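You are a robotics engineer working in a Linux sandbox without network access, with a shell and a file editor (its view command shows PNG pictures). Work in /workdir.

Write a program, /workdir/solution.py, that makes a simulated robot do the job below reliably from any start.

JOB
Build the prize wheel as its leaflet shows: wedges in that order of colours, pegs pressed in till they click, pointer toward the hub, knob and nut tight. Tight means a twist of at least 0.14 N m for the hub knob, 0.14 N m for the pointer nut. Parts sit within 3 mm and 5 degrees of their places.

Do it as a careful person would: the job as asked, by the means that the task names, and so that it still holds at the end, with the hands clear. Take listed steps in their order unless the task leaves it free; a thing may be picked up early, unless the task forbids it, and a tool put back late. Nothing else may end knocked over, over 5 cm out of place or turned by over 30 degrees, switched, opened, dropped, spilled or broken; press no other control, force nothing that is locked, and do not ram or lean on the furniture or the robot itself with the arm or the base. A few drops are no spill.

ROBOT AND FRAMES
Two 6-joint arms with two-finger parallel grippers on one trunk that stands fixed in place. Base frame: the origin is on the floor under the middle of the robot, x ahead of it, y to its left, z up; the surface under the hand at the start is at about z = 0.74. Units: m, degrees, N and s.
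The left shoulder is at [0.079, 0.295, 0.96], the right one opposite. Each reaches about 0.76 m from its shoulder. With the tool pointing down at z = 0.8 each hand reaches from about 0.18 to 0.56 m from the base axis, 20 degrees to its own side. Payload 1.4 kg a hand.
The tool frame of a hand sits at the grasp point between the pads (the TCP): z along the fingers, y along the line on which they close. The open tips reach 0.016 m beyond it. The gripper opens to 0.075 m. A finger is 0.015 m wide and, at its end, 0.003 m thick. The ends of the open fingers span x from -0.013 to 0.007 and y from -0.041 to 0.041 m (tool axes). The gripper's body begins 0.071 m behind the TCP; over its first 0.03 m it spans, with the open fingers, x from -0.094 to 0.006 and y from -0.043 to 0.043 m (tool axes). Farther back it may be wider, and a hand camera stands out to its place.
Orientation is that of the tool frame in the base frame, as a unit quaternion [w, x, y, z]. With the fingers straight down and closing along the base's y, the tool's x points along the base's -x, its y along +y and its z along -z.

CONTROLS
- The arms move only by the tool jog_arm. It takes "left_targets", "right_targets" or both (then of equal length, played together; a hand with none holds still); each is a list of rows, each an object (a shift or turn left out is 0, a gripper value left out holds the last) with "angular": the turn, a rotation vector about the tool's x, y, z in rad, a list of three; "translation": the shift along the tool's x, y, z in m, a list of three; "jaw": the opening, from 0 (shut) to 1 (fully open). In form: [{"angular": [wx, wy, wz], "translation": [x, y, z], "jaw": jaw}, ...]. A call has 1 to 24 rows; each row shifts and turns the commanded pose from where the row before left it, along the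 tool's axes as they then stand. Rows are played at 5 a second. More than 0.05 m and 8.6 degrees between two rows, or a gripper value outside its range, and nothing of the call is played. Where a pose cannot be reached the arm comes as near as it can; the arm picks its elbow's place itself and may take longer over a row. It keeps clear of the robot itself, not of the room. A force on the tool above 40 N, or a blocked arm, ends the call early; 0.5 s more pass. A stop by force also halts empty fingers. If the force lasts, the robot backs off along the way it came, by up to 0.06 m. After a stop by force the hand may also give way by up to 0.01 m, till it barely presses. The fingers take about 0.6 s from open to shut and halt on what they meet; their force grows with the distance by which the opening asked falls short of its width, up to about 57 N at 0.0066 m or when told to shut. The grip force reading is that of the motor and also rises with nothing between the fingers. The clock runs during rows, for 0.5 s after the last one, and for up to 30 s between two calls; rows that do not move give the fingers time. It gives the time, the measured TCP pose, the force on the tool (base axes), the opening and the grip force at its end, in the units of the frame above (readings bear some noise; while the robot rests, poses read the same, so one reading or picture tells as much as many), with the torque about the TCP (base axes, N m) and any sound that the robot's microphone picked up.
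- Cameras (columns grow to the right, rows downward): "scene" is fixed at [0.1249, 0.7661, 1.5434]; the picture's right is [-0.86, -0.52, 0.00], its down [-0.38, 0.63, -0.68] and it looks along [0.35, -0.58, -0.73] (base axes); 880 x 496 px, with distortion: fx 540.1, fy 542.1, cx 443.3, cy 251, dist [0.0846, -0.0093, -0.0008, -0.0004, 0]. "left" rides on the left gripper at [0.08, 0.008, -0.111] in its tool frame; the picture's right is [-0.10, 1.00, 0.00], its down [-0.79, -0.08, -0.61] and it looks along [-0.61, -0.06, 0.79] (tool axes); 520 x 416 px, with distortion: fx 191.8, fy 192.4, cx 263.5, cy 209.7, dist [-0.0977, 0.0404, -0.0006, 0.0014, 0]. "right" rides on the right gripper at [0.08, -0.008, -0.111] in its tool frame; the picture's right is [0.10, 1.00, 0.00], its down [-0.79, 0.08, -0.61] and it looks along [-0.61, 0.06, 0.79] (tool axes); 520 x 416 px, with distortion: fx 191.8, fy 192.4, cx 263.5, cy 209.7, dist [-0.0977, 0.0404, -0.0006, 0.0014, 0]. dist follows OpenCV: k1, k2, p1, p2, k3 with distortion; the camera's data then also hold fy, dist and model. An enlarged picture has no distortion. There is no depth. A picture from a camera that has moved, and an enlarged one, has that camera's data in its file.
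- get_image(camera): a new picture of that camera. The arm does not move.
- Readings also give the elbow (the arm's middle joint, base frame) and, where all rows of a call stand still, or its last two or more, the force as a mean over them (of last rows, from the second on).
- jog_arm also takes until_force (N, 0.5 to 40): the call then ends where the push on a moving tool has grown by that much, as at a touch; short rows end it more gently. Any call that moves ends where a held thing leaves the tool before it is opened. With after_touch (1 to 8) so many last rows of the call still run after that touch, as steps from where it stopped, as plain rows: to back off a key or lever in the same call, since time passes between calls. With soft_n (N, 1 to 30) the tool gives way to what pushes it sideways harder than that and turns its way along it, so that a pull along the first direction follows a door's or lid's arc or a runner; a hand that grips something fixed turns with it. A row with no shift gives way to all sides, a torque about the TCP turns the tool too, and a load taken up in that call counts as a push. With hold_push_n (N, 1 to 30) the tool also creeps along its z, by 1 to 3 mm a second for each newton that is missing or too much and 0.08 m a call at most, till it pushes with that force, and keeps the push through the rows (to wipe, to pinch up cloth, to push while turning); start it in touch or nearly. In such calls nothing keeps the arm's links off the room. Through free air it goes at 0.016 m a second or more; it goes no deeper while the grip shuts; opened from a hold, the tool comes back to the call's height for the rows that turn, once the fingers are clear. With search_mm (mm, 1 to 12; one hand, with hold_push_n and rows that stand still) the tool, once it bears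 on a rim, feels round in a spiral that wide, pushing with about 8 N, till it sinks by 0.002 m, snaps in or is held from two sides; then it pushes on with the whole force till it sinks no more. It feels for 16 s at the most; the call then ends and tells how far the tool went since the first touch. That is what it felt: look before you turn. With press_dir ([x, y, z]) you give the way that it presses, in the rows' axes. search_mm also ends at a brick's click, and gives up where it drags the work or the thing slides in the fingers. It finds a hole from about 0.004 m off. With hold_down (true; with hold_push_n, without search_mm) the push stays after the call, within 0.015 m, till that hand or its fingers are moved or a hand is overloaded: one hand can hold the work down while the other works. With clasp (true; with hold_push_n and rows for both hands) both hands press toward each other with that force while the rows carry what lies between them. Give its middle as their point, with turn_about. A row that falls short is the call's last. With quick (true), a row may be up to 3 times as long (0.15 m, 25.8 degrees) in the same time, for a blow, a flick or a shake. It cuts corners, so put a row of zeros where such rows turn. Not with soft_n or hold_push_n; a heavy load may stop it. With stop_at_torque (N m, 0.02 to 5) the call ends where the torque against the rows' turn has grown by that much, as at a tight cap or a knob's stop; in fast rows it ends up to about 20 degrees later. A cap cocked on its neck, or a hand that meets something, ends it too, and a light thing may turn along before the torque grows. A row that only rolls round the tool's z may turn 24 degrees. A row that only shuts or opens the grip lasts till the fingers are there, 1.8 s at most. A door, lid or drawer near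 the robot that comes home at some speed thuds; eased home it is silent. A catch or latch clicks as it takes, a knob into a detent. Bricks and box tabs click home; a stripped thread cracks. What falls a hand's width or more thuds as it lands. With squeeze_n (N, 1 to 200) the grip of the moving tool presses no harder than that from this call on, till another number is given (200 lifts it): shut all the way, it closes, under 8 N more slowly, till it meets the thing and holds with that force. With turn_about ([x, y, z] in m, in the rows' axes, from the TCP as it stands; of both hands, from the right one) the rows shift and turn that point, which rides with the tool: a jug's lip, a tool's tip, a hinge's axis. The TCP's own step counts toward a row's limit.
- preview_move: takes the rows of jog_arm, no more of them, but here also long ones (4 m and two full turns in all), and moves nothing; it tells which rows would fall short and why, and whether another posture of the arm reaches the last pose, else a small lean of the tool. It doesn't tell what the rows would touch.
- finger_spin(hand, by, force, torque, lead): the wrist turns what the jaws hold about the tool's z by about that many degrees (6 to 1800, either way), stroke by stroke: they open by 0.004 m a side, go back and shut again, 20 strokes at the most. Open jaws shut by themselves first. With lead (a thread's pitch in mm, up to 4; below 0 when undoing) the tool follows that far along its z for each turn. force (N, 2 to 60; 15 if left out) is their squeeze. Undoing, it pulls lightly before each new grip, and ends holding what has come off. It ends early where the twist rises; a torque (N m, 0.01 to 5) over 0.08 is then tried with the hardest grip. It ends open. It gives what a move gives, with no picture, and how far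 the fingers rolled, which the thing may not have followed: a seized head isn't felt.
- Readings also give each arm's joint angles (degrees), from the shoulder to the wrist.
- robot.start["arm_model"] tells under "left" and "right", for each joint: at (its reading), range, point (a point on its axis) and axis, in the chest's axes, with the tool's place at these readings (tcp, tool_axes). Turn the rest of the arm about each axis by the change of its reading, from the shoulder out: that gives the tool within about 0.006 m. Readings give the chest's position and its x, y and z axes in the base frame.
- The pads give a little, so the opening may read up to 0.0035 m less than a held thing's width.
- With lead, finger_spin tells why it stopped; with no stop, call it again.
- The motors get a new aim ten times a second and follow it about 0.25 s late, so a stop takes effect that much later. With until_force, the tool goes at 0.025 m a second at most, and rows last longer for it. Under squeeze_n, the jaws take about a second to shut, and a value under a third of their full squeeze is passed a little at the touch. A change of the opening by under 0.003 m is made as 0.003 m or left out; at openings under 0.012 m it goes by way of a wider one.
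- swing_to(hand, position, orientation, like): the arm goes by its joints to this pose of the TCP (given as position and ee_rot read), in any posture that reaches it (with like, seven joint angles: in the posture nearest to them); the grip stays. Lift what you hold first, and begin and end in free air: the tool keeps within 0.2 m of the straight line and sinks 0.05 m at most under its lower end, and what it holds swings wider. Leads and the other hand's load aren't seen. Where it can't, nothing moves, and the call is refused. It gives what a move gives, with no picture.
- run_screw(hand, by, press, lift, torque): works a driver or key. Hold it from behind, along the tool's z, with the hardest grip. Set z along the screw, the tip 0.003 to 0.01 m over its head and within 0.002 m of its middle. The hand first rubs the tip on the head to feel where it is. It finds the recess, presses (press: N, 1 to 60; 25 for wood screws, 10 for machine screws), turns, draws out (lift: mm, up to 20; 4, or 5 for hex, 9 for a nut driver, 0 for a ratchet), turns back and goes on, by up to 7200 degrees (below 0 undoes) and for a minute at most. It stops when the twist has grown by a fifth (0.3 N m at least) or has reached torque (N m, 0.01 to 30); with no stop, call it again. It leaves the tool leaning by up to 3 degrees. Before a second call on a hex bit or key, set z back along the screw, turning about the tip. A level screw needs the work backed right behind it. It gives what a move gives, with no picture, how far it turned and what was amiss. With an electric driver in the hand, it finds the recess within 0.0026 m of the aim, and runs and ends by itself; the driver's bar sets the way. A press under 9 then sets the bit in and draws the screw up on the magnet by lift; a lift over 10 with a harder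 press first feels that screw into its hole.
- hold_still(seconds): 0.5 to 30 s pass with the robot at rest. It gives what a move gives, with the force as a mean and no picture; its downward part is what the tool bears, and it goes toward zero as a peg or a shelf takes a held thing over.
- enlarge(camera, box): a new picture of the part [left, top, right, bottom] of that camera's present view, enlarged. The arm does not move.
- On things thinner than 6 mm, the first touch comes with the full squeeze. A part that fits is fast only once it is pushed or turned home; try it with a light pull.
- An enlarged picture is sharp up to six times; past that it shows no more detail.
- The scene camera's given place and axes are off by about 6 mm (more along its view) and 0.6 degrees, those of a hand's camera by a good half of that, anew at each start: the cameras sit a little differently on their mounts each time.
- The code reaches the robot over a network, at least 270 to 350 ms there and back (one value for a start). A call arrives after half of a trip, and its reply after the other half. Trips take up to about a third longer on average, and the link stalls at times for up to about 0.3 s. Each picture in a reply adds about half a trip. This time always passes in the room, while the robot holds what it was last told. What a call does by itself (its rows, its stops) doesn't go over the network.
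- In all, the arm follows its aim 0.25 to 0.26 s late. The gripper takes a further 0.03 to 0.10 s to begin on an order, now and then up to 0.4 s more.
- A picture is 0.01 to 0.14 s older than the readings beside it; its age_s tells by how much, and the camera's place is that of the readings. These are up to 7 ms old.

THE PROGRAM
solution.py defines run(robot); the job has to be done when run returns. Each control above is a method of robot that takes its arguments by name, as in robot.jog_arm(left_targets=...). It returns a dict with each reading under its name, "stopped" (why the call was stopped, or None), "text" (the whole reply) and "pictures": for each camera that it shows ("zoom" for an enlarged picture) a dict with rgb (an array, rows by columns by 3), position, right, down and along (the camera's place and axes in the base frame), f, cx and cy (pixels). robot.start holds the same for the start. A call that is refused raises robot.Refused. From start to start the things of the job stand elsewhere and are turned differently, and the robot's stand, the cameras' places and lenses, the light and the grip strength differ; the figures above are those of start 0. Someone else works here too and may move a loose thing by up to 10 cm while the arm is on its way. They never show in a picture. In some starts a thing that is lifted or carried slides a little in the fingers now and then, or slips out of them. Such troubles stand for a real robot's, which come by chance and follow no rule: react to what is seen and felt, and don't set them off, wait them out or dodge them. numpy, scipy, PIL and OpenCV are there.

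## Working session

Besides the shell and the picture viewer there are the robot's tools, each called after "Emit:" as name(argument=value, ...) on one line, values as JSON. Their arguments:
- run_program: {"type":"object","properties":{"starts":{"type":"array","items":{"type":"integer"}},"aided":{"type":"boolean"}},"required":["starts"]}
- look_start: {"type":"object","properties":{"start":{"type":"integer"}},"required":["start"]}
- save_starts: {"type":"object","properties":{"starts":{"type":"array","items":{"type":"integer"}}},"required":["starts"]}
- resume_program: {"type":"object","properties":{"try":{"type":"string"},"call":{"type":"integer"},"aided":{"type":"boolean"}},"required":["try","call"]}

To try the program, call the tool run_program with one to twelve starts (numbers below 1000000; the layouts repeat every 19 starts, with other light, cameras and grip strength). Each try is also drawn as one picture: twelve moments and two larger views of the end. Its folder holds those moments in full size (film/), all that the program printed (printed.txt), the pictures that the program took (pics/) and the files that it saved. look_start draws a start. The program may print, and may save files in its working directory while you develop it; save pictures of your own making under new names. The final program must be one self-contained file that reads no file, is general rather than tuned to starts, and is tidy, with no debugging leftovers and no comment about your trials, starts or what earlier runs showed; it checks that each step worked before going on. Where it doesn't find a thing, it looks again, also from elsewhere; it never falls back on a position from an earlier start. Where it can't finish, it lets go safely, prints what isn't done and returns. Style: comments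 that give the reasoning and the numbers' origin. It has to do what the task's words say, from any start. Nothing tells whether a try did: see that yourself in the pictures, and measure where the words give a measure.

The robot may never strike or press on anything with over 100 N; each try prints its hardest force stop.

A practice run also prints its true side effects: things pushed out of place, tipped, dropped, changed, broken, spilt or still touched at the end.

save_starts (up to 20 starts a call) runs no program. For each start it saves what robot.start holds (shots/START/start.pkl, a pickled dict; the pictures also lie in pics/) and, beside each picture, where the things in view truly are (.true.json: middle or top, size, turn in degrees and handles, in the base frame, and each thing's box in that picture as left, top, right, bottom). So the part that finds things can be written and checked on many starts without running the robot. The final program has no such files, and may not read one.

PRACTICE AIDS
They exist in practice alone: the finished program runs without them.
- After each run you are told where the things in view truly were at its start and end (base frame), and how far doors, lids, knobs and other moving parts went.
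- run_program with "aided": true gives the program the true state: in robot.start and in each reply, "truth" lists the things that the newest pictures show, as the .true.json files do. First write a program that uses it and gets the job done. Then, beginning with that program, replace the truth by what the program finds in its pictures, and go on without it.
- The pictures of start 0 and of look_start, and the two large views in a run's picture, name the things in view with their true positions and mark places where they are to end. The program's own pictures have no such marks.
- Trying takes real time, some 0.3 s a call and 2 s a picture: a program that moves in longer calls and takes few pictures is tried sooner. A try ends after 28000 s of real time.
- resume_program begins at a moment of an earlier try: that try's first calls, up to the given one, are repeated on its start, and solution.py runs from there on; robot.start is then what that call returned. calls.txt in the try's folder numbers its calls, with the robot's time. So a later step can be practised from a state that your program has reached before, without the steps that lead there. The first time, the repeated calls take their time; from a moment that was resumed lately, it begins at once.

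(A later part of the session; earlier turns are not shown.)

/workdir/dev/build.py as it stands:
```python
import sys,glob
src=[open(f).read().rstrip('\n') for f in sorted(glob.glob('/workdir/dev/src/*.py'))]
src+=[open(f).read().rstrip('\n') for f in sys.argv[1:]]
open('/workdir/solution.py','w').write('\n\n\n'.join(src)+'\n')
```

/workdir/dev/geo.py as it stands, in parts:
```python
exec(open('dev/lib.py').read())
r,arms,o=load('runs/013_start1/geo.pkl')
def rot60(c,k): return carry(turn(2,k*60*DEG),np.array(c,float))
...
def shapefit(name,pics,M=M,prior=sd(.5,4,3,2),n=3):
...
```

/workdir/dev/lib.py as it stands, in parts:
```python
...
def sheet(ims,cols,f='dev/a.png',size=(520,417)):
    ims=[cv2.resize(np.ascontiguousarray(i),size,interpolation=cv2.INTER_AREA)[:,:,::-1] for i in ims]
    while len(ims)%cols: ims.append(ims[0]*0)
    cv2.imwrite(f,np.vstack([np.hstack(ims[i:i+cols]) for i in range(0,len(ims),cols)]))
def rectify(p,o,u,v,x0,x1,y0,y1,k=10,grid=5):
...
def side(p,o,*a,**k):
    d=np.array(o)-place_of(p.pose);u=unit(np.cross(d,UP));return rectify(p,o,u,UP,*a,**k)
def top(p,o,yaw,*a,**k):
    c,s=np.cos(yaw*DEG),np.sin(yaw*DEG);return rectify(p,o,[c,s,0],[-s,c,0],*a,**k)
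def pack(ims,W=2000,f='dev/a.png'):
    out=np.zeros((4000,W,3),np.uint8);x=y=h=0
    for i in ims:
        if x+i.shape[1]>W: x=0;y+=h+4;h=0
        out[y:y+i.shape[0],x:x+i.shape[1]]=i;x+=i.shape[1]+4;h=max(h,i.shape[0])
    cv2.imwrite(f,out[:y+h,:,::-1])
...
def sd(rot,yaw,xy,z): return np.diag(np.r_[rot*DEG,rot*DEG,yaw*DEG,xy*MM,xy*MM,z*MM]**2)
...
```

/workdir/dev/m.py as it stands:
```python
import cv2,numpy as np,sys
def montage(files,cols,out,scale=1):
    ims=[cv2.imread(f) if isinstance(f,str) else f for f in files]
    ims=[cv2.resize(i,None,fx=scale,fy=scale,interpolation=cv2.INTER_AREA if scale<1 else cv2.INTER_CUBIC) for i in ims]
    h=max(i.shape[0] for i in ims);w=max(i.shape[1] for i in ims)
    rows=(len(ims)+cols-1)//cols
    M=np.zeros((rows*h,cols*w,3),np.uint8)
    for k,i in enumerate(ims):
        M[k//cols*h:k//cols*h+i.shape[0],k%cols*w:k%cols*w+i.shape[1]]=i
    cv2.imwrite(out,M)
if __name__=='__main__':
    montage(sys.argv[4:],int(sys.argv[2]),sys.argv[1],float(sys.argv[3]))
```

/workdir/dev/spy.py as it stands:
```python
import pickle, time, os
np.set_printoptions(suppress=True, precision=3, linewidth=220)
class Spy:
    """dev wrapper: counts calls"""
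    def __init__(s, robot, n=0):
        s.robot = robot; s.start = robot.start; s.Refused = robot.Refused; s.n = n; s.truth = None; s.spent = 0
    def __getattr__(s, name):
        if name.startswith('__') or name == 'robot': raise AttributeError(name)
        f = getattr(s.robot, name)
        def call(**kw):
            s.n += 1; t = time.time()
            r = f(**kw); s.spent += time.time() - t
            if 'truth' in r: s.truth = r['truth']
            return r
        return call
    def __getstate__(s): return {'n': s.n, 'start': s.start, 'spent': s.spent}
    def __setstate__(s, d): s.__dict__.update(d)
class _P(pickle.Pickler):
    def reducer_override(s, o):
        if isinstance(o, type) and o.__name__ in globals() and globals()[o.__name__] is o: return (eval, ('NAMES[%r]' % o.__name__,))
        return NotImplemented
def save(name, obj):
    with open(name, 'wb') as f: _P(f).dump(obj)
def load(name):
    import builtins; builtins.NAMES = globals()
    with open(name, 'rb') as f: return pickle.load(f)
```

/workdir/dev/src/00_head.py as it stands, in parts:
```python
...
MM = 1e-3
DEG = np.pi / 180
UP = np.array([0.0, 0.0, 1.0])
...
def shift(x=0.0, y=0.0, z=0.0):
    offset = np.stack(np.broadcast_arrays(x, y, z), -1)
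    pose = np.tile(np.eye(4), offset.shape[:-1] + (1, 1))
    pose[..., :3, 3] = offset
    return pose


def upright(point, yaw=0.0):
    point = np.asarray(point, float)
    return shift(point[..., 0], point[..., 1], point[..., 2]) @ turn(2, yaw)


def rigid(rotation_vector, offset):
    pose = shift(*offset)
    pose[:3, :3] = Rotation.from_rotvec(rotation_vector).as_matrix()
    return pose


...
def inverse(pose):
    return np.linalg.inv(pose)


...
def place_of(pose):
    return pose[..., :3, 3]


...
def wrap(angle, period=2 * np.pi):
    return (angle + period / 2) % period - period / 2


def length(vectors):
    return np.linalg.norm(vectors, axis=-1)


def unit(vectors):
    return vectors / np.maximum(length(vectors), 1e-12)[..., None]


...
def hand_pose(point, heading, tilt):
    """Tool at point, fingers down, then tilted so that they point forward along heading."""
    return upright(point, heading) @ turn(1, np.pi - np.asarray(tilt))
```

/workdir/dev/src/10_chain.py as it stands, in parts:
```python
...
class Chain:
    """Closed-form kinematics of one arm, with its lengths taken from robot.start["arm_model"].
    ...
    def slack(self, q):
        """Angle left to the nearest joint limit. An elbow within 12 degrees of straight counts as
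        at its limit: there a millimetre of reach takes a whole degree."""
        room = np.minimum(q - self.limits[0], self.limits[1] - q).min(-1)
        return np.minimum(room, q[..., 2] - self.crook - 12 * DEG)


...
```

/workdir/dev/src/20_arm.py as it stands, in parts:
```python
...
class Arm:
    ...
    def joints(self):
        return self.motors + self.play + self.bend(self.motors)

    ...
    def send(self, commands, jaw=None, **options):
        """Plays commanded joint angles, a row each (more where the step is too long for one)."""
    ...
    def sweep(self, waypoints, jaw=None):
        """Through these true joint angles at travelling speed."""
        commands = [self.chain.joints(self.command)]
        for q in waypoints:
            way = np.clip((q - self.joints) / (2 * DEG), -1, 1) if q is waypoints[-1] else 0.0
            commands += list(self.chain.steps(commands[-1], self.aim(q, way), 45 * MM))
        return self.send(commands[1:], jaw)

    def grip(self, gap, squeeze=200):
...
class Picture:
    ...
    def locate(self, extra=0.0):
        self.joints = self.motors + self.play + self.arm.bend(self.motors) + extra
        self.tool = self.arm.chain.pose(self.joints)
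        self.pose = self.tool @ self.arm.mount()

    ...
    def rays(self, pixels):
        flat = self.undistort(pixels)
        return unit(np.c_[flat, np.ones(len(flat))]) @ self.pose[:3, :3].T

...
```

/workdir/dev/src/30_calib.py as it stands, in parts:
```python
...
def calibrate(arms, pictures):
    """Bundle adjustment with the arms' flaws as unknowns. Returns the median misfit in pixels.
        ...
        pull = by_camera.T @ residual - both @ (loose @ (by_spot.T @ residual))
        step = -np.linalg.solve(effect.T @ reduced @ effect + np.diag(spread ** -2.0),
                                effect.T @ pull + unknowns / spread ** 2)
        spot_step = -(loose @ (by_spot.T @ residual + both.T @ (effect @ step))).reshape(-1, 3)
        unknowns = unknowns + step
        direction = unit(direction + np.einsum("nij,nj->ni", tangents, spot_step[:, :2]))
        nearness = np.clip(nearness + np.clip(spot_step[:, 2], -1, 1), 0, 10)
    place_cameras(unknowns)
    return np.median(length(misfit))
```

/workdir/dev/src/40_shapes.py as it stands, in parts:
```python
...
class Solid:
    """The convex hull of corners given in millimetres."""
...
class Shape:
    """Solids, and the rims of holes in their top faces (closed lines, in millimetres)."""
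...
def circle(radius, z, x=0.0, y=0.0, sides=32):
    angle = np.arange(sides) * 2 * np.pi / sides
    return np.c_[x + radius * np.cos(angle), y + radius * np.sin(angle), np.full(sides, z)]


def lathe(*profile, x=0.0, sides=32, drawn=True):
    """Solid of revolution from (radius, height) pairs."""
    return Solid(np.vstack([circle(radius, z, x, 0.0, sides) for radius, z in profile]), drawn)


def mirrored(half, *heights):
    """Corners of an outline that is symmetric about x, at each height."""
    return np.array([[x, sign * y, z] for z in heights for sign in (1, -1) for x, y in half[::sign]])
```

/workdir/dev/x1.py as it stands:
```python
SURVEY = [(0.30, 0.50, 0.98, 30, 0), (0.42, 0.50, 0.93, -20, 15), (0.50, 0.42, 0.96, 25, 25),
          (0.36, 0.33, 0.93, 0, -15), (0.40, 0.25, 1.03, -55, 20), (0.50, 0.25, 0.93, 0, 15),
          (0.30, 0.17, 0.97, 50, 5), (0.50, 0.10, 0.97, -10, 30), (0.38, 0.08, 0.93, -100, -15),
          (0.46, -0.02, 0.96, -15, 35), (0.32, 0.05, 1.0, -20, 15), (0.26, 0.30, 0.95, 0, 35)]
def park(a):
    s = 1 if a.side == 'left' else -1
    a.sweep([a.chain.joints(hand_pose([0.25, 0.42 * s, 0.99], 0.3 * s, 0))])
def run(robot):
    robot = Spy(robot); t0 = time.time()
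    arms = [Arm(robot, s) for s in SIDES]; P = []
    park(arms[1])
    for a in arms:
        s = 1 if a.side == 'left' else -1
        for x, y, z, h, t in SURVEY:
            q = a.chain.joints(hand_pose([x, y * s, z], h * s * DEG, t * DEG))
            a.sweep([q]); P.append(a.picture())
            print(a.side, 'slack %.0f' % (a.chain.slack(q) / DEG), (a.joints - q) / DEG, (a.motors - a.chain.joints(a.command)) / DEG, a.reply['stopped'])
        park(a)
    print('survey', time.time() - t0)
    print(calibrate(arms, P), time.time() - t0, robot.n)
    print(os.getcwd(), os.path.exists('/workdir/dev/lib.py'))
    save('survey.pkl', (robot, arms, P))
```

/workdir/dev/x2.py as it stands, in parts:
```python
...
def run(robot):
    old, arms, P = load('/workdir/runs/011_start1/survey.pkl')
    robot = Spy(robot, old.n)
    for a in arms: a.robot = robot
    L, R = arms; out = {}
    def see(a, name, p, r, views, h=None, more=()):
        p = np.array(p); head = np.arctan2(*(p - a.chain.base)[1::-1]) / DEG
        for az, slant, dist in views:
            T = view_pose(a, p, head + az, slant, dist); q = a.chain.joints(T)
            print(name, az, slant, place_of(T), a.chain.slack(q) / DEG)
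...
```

```bash
cd /workdir; cat > dev/t.py <<'E'
exec(open('dev/lib.py').read())
src=open('dev/src/30_calib.py').read().replace("return np.median(length(misfit))","return anchor+direction/np.maximum(nearness,1e-3)[:,None],view,spot,seen,length(misfit)");exec(src)
r,arms,P=load('runs/011_start1/survey.pkl')
X,view,spot,seen,mis=calibrate(arms,P)
ok=(X[:,0]>.25)&(X[:,0]<.9)&(abs(X[:,1])<.7)&(abs(X[:,2]-.745)<.03)
im=np.zeros((700,1400,3),np.uint8)
for x in X[ok]:
    c=cv2.applyColorMap(np.uint8([[np.clip((x[2]-.72)/.04*255,0,255)]]),cv2.COLORMAP_JET)[0,0].tolist();cv2.circle(im,(int((.7-x[1])*1000),int((.9-x[0])*1000)),4,c,-1)
cv2.imwrite('dev/b.png',im);print(np.histogram(X[ok,2]*1000,np.arange(720,770,2)))
# geometry in the truth frame
r,arms,o=load('runs/013_start1/geo.pkl')
fl=np.array([[-0.14,0.82,0.15,1.56,-0.44,-2.51,0.22,0.08,-0.31,0.33,1.89,-1.17,0.11,0.09],[-0.72,0.56,0.65,1.07,-1.78,-0.65,-0.14,0.05,0.11,-2.17,1.59,-1.16,-0.02,-0.07]])*np.r_[[DEG]*9,[MM]*3,DEG,DEG]
for a,f in zip(arms,fl): a.flaws=f
c=np.array([.43,0,.74]);W=inverse(shift(*c)@rigid(np.array([.141,.509,-.024])*DEG,np.array([-10.25,-1.06,-5.94])*MM)@shift(*-c))
for k in o:
    if k!='hand':
        for p in o[k]: p.locate();p.pose=W@p.pose
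save('dev/geo2.pkl',o)
def tri(L):
    A=0;b=0
    for p,px in L:
        d=p.rays([px])[0];Mx=np.eye(3)-np.outer(d,d);A=A+Mx;b=b+Mx@place_of(p.pose)
    return np.linalg.solve(A,b)
I=[top(o['stand'][1],(0.54,-0.081,0.758),-90,-105,105,-70,70,k=4,grid=10)]
I+=[side(o['axle'][2],(0.54,-0.0515,0.74),-12,12,55,105,k=12),side(o['rod'][2],(0.54,-0.1575,0.74),-12,12,55,105,k=12)]
I+=[top(p,(0.325,-0.12,0.77),0,-30,30,-30,30,k=6) for p in o['knob']]+[top(p,(0.445,-0.105,0.762),0,-30,30,-30,30,k=6) for p in o['nut']]
I+=[top(o['hub'][0],(0.596,0.203,0.752),154,-45,45,-40,40,k=7)]
I+=[rectify(o['hub'][1],np.array([0.596,0.203,0.752]),[np.cos(64*DEG),np.sin(64*DEG),0],UP,-85,85,-10,25,k=7)]
pack(I)
E
python3 dev/t.py
```

```text
(array([ 0,  2,  0,  1,  0,  3,  1,  0,  4,  6,  7, 14, 13, 20, 25, 20, 11,  8,  7, 11, 12,  8,  5,  9]), array([720, 722, 724, 726, 728, 730, 732, 734, 736, 738, 740, 742, 744, 746, 748, 750, 752, 754, 756, 758, 760, 762, 764, 766, 768]))
```

View /workdir/dev/b.png

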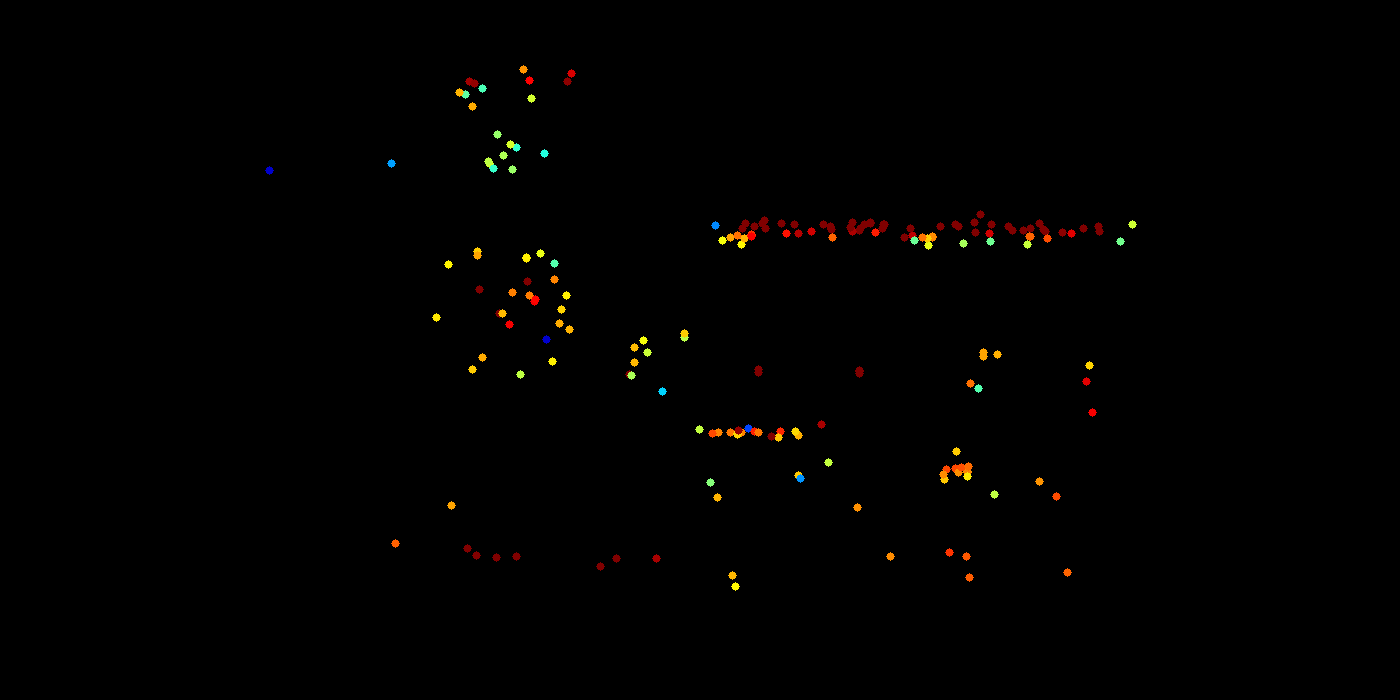

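View /workdir/dev/a.png

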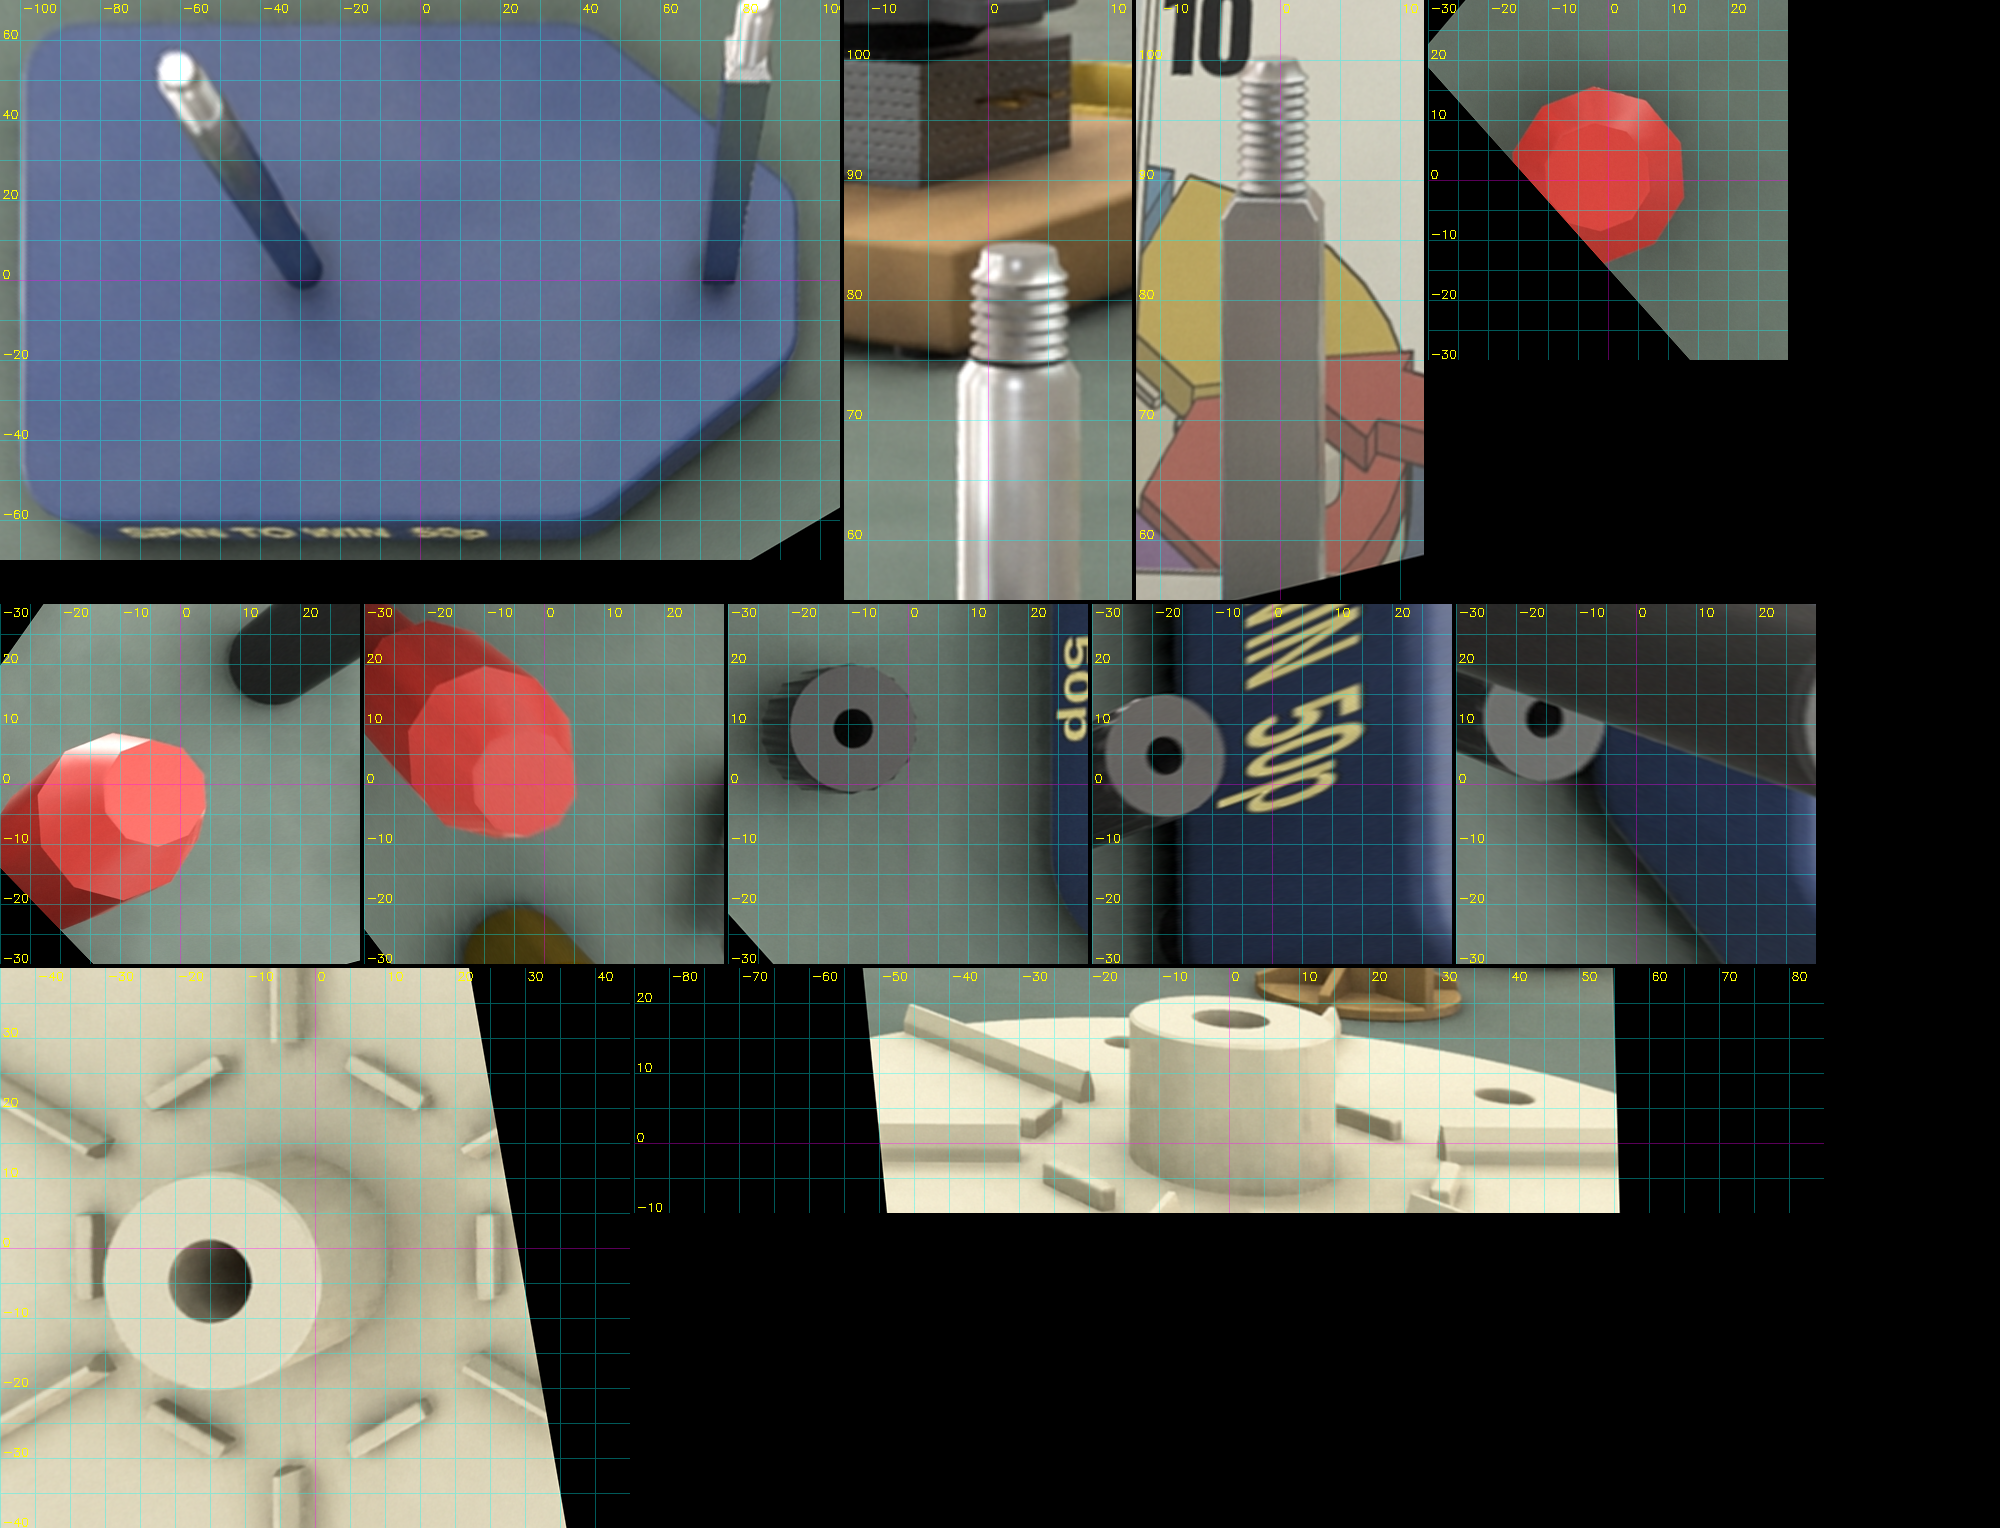

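```bash
cd /workdir; cat > dev/t.py <<'E'
__name__='x';exec(open('dev/geo.py').read())
o=load('dev/geo2.pkl')
def rounded(poly,r,n=4):
    out=[];P=np.array(poly,float);full=np.vstack([P,P[::-1]*[1,-1]])
    for i in range(len(P)):
        a,b,c=full[i-1],full[i],full[i+1];u,v=unit(a-b),unit(c-b);h=np.arccos(u@v)/2;m=b+unit(u+v)*r/np.sin(h)
        p,q=b+u*r/np.tan(h)-m,b+v*r/np.tan(h)-m;a0=np.arctan2(p[1],p[0]);a1=a0+wrap(np.arctan2(q[1],q[0])-a0)
        out+=[m+r*np.array([np.cos(t),np.sin(t)]) for t in np.linspace(a0,a1,n)]
    return out
def stand(x0,k,e,r,h,f,rx,ah,at,rh,rt):
    o_=lambda d:rounded([(x0+d,62-d),(k-.4*d,62-d),(x0+192-d,e-.5*d)],r-d)
    return Shape([Solid(np.vstack([mirrored(o_(0),0,h-f),mirrored(o_(.3*f),h-.3*f),mirrored(o_(f),h)])),
      lathe((5,h),(5,ah-1),(4.1,ah),sides=24),lathe((3.8,ah-1),(3.8,at-2),(3,at),sides=24),
      Solid(np.vstack([mirrored([(rx-4,4),(rx+4,4)],h,rh-1.8),mirrored([(rx-3,3),(rx+3,3)],rh)])),lathe((2.8,rh-1),(2.8,rt-1.5),(2,rt),x=rx,sides=24)],[mirrored(o_(.3*f),h-.3*f)])
M={'stand':(dict(x0=-70,k=72,e=22,r=14,h=20,f=2.5,rx=104,ah=74,at=84,rh=88,rt=100),stand,upright((0.54,-0.052,0.74),-90*DEG)),
'knob':(dict(rn=8.5,hn=8,r=14.7,h1=22,rt=8.8,h=28),lambda rn,hn,r,h1,rt,h:Shape([lathe((rn,0),(rn,hn+1)),lathe((r,hn),(r,h1),(rt,h),sides=10)],[circle(rt,h,sides=10),circle(r,h1,sides=10)]),upright((0.324,-0.119,0.74),-8*DEG)),
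'nut':(dict(rn=6.5,hn=7,r=10.3,h=20,b=3.2),lambda rn,hn,r,h,b:Shape([lathe((rn,0),(rn,hn+1)),lathe((r,hn),(r,h))],[circle(b,h)]),upright((0.437,-0.096,0.74)))}
I=shapefit('stand',o['stand']+o['axle']+o['rod'],M,sd(.3,1,1.5,1),5)
I+=shapefit('knob',o['knob'],M,sd(.3,5,2,1),6)+shapefit('nut',o['nut'][:2]+o['post'][1:]+o['knob'][1:2],M,sd(.3,5,2,1),6)
sheet([I[k] for k in(0,1,2,3,6,10,7,11,12,13,14,15,16,19)],4)
E
timeout 550 python3 -u dev/t.py
```

```text
stand {'x0': -70.19, 'k': 69.95, 'e': 20.5, 'r': 14.32, 'h': 18.99, 'f': -0.01, 'rx': 102.89, 'ah': 74.76, 'at': 84.36, 'rh': 88.41, 'rt': 99.84} [np.float64(0.72), np.float64(0.68), np.float64(0.64), np.float64(0.64), np.float64(0.69), np.float64(0.83), np.float64(0.73), np.float64(0.82), np.float64(0.71), np.float64(0.7), np.float64(0.62), np.float64(0.73)]
     [540.129 -54.626 740.276 541.317 -52.164 740.613 539.392 -54.607 739.818 542.536 -54.719 740.222 551.285 -63.446 735.871 540.371 -53.063 741.913 537.548 -55.524 740.634 543.965 -54.757 739.514 542.367 -56.195 739.585
 542.661 -52.56  739.376 539.842 -54.416 739.631 541.704 -55.557 740.021]
knob {'rn': 9.03, 'hn': 7.88, 'r': 15.01, 'h1': 22.73, 'rt': 8.98, 'h': 27.74} [np.float64(0.91), np.float64(0.8), np.float64(0.68)]
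     [ 323.04  -119.407  743.947  321.055 -120.945  741.805  321.61  -119.871  742.209]
nut {'rn': 7.07, 'hn': 6.96, 'r': 10.65, 'h': 18.68, 'b': 3.16} [np.float64(0.6), np.float64(0.78), np.float64(0.8), np.float64(0.51), np.float64(0.8)]
     [435.425 -95.591 743.916 431.938 -98.307 741.276 432.091 -98.256 741.206 432.833 -95.329 741.739 432.198 -98.181 741.183]
```

View /workdir/dev/a.png

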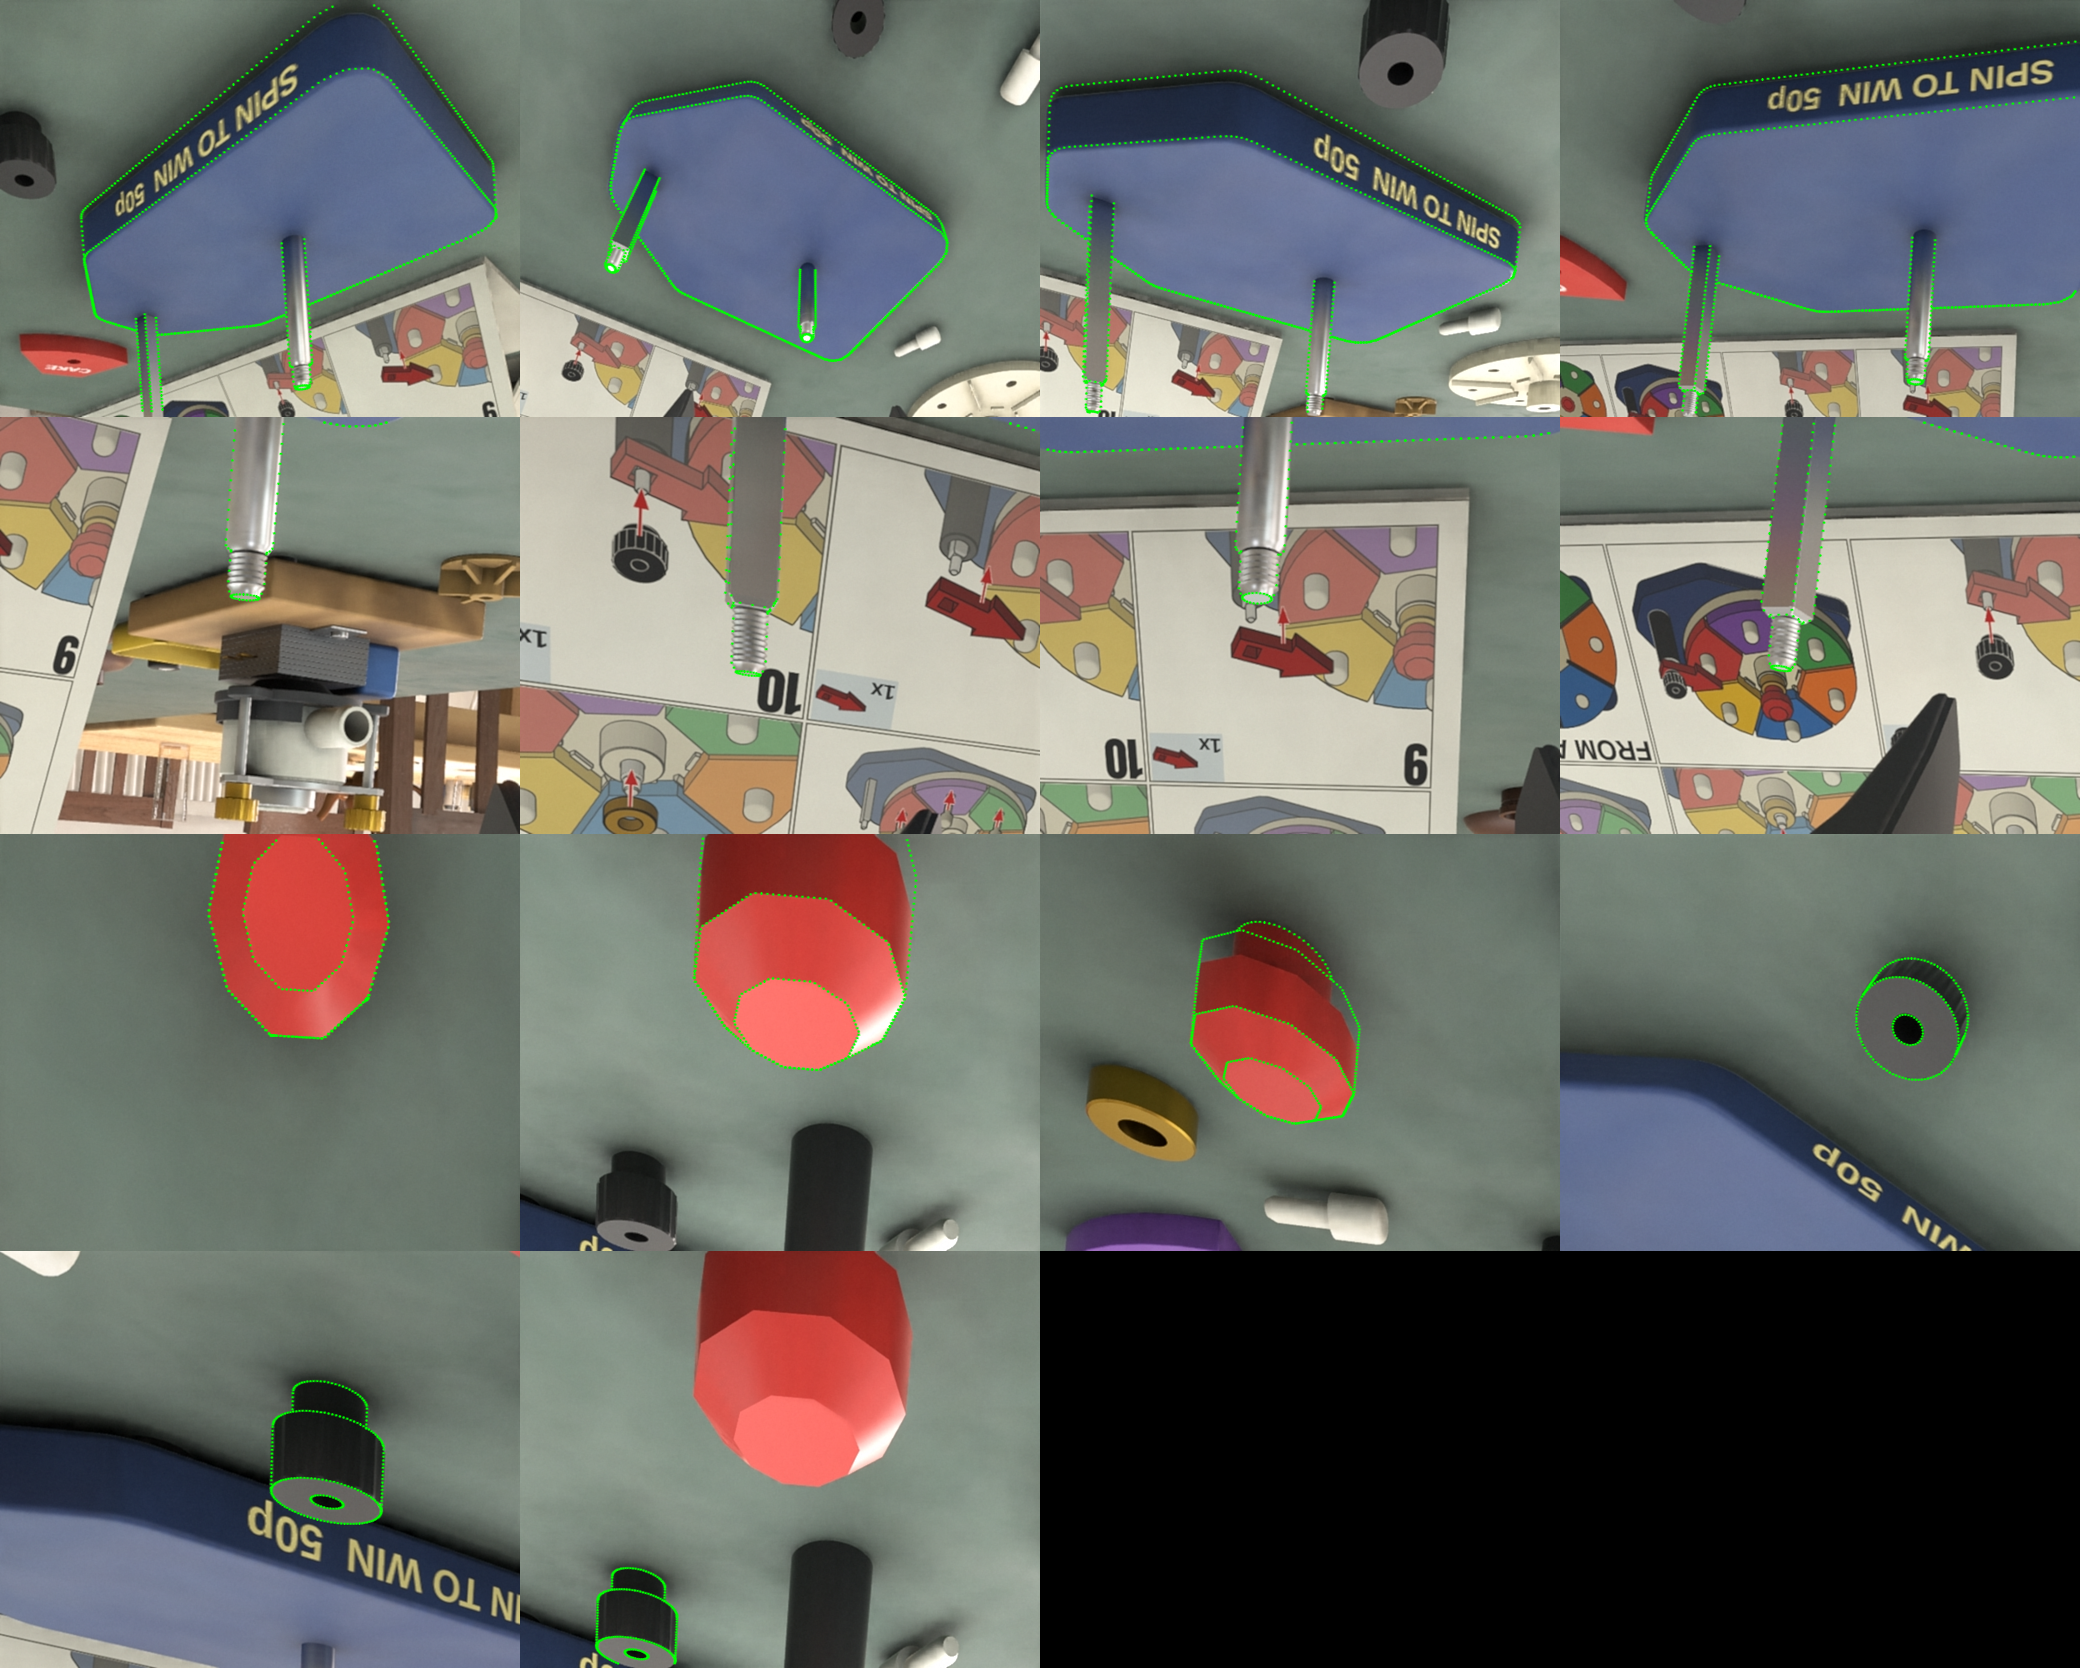

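```bash
cd /workdir; python3 - <<'E'
s=open('dev/t.py').read()
s=s.replace("dict(rn=8.5,hn=8,r=14.7,h1=22,rt=8.8,h=28)","dict(rn=9,hn=12.5,r=15,h1=23.5,rt=9,h=28.5)").replace("upright((0.324,-0.119,0.74),-8*DEG)","upright((0.322,-0.12,0.741),-8*DEG)")
s=s.replace("def stand(x0,k,e,r,h,f,rx,ah,at,rh,rt):","def stand(x0,k,e,r,h,b,rx,ah,at,rh,rt):\n    f=1.5").replace("mirrored(o_(0),0,h-f)","mirrored(o_(0),b,h-f)").replace("x0=-70,k=72,e=22,r=14,h=20,f=2.5,rx=104","x0=-70,k=70,e=20.5,r=14,h=20,b=2,rx=103")
s=s.replace("o['stand']+o['axle']+o['rod']","o['stand']+o['axle'][1:]+o['rod'][1:]").replace("(0.54,-0.052,0.74)","(0.54,-0.055,0.74)").replace("+shapefit('nut',o['nut'][:2]+o['post'][1:]+o['knob'][1:2],M,sd(.3,5,2,1),6)","")
s=s.replace("sheet([I[k] for k in(0,1,2,3,6,10,7,11,12,13,14,15,16,19)],4)","sheet([I[k] for k in(0,2,12)],3)")
open('dev/t.py','w').write(s)
p='dev/src/20_arm.py';s=open(p).read()
s=s.replace('''        return self.send(commands[1:], jaw)
''','''        # The last row is split and repeated, so that the arm is at rest when the call ends.
        commands[-1:] = [0.3 * commands[-2] + 0.7 * commands[-1], commands[-1], commands[-1]]
        return self.send(commands[1:], jaw)
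''')
open(p,'w').write(s)
s=open('dev/x1.py').read()
s=s[s.index('def park'):]
s='''SURVEY = [(0.30, 0.42, 0.98, 0, 0), (0.42, 0.50, 0.93, -20, 15), (0.55, 0.36, 0.95, 10, 17), (0.42, 0.35, 0.92, -70, 45),
          (0.36, 0.33, 0.93, 0, -15), (0.40, 0.25, 1.03, -55, 20), (0.50, 0.20, 0.93, 10, 15),
          (0.30, 0.17, 0.97, 50, 5), (0.50, 0.10, 0.97, -10, 30), (0.38, 0.08, 0.93, -100, -15),
          (0.46, -0.02, 0.96, -15, 35), (0.32, 0.05, 1.0, -20, 15), (0.40, 0.22, 0.92, -15, 55)]
'''+s.replace("            print(a.side, 'slack","            if 0: print(a.side, 'slack").replace("    print(os.getcwd(), os.path.exists('/workdir/dev/lib.py'))\n","")
open('dev/x1.py','w').write(s)
E
timeout 550 python3 -u dev/t.py; python3 - <<'E'
exec(open('/workdir/dev/lib.py').read());exec(open('/workdir/dev/x1.py').read())
st=pickle.load(open('/workdir/shots/0/start.pkl','rb'));c=Chain(st,'left')
for x,y,z,h,t in SURVEY:
    q=c.joints(hand_pose([x,y,z],h*DEG,t*DEG));print(np.round(q/DEG),round(c.slack(q)/DEG))
E
python3 dev/build.py dev/spy.py dev/x1.py
```

```text
stand {'x0': -70.07, 'k': 69.98, 'e': 20.33, 'r': 14.15, 'h': 20.31, 'b': 2.95, 'rx': 102.49, 'ah': 75.1, 'at': 84.59, 'rh': 88.53, 'rt': 99.95} [np.float64(0.68), np.float64(0.67), np.float64(0.67), np.float64(0.75), np.float64(0.82), np.float64(0.73), np.float64(0.82), np.float64(0.71), np.float64(0.6), np.float64(0.73)]
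     [540.173 -54.919 740.019 540.664 -52.446 741.034 538.71  -55.008 739.989 540.235 -53.992 740.834 539.454 -53.614 742.777 536.647 -56.088 740.556 543.345 -54.646 739.407 542.28  -52.874 739.543 538.713 -54.854 739.626
 540.501 -55.186 740.502]
knob {'rn': 9.09, 'hn': 13.11, 'r': 15.35, 'h1': 23.36, 'rt': 9.19, 'h': 28.5} [np.float64(0.91), np.float64(0.89), np.float64(0.85)]
     [ 322.834 -119.704  738.094  322.994 -119.773  739.518  324.217 -122.339  739.164]
[23.  8. 96. 76.  0. 23.] 12
[29. 29. 79. 63. 11. 48.] 25
[ 7. 50. 40. 73. -1. -3.] 14
[22. 21. 98. 63. 45. 92.] 25
[ 4. 31. 81. 83. -1.  4.] 5
[-6. 11. 81. 75. 15. 47.] 13
[-13.  38.  65.  63.  -6. -22.] 25
[-23.   1. 105.  72.  -5. -72.] 16
[-26.  30.  71.  50.  -8. -14.] 38
[-45.  40.  66.  83. -12.  54.] 5
[-42.  34.  69.  45. -15. -22.] 43
[-44.  16.  81.  69.  -6. -23.] 19
[-12. -14. 147.  -8.   2.   1.] 28
```

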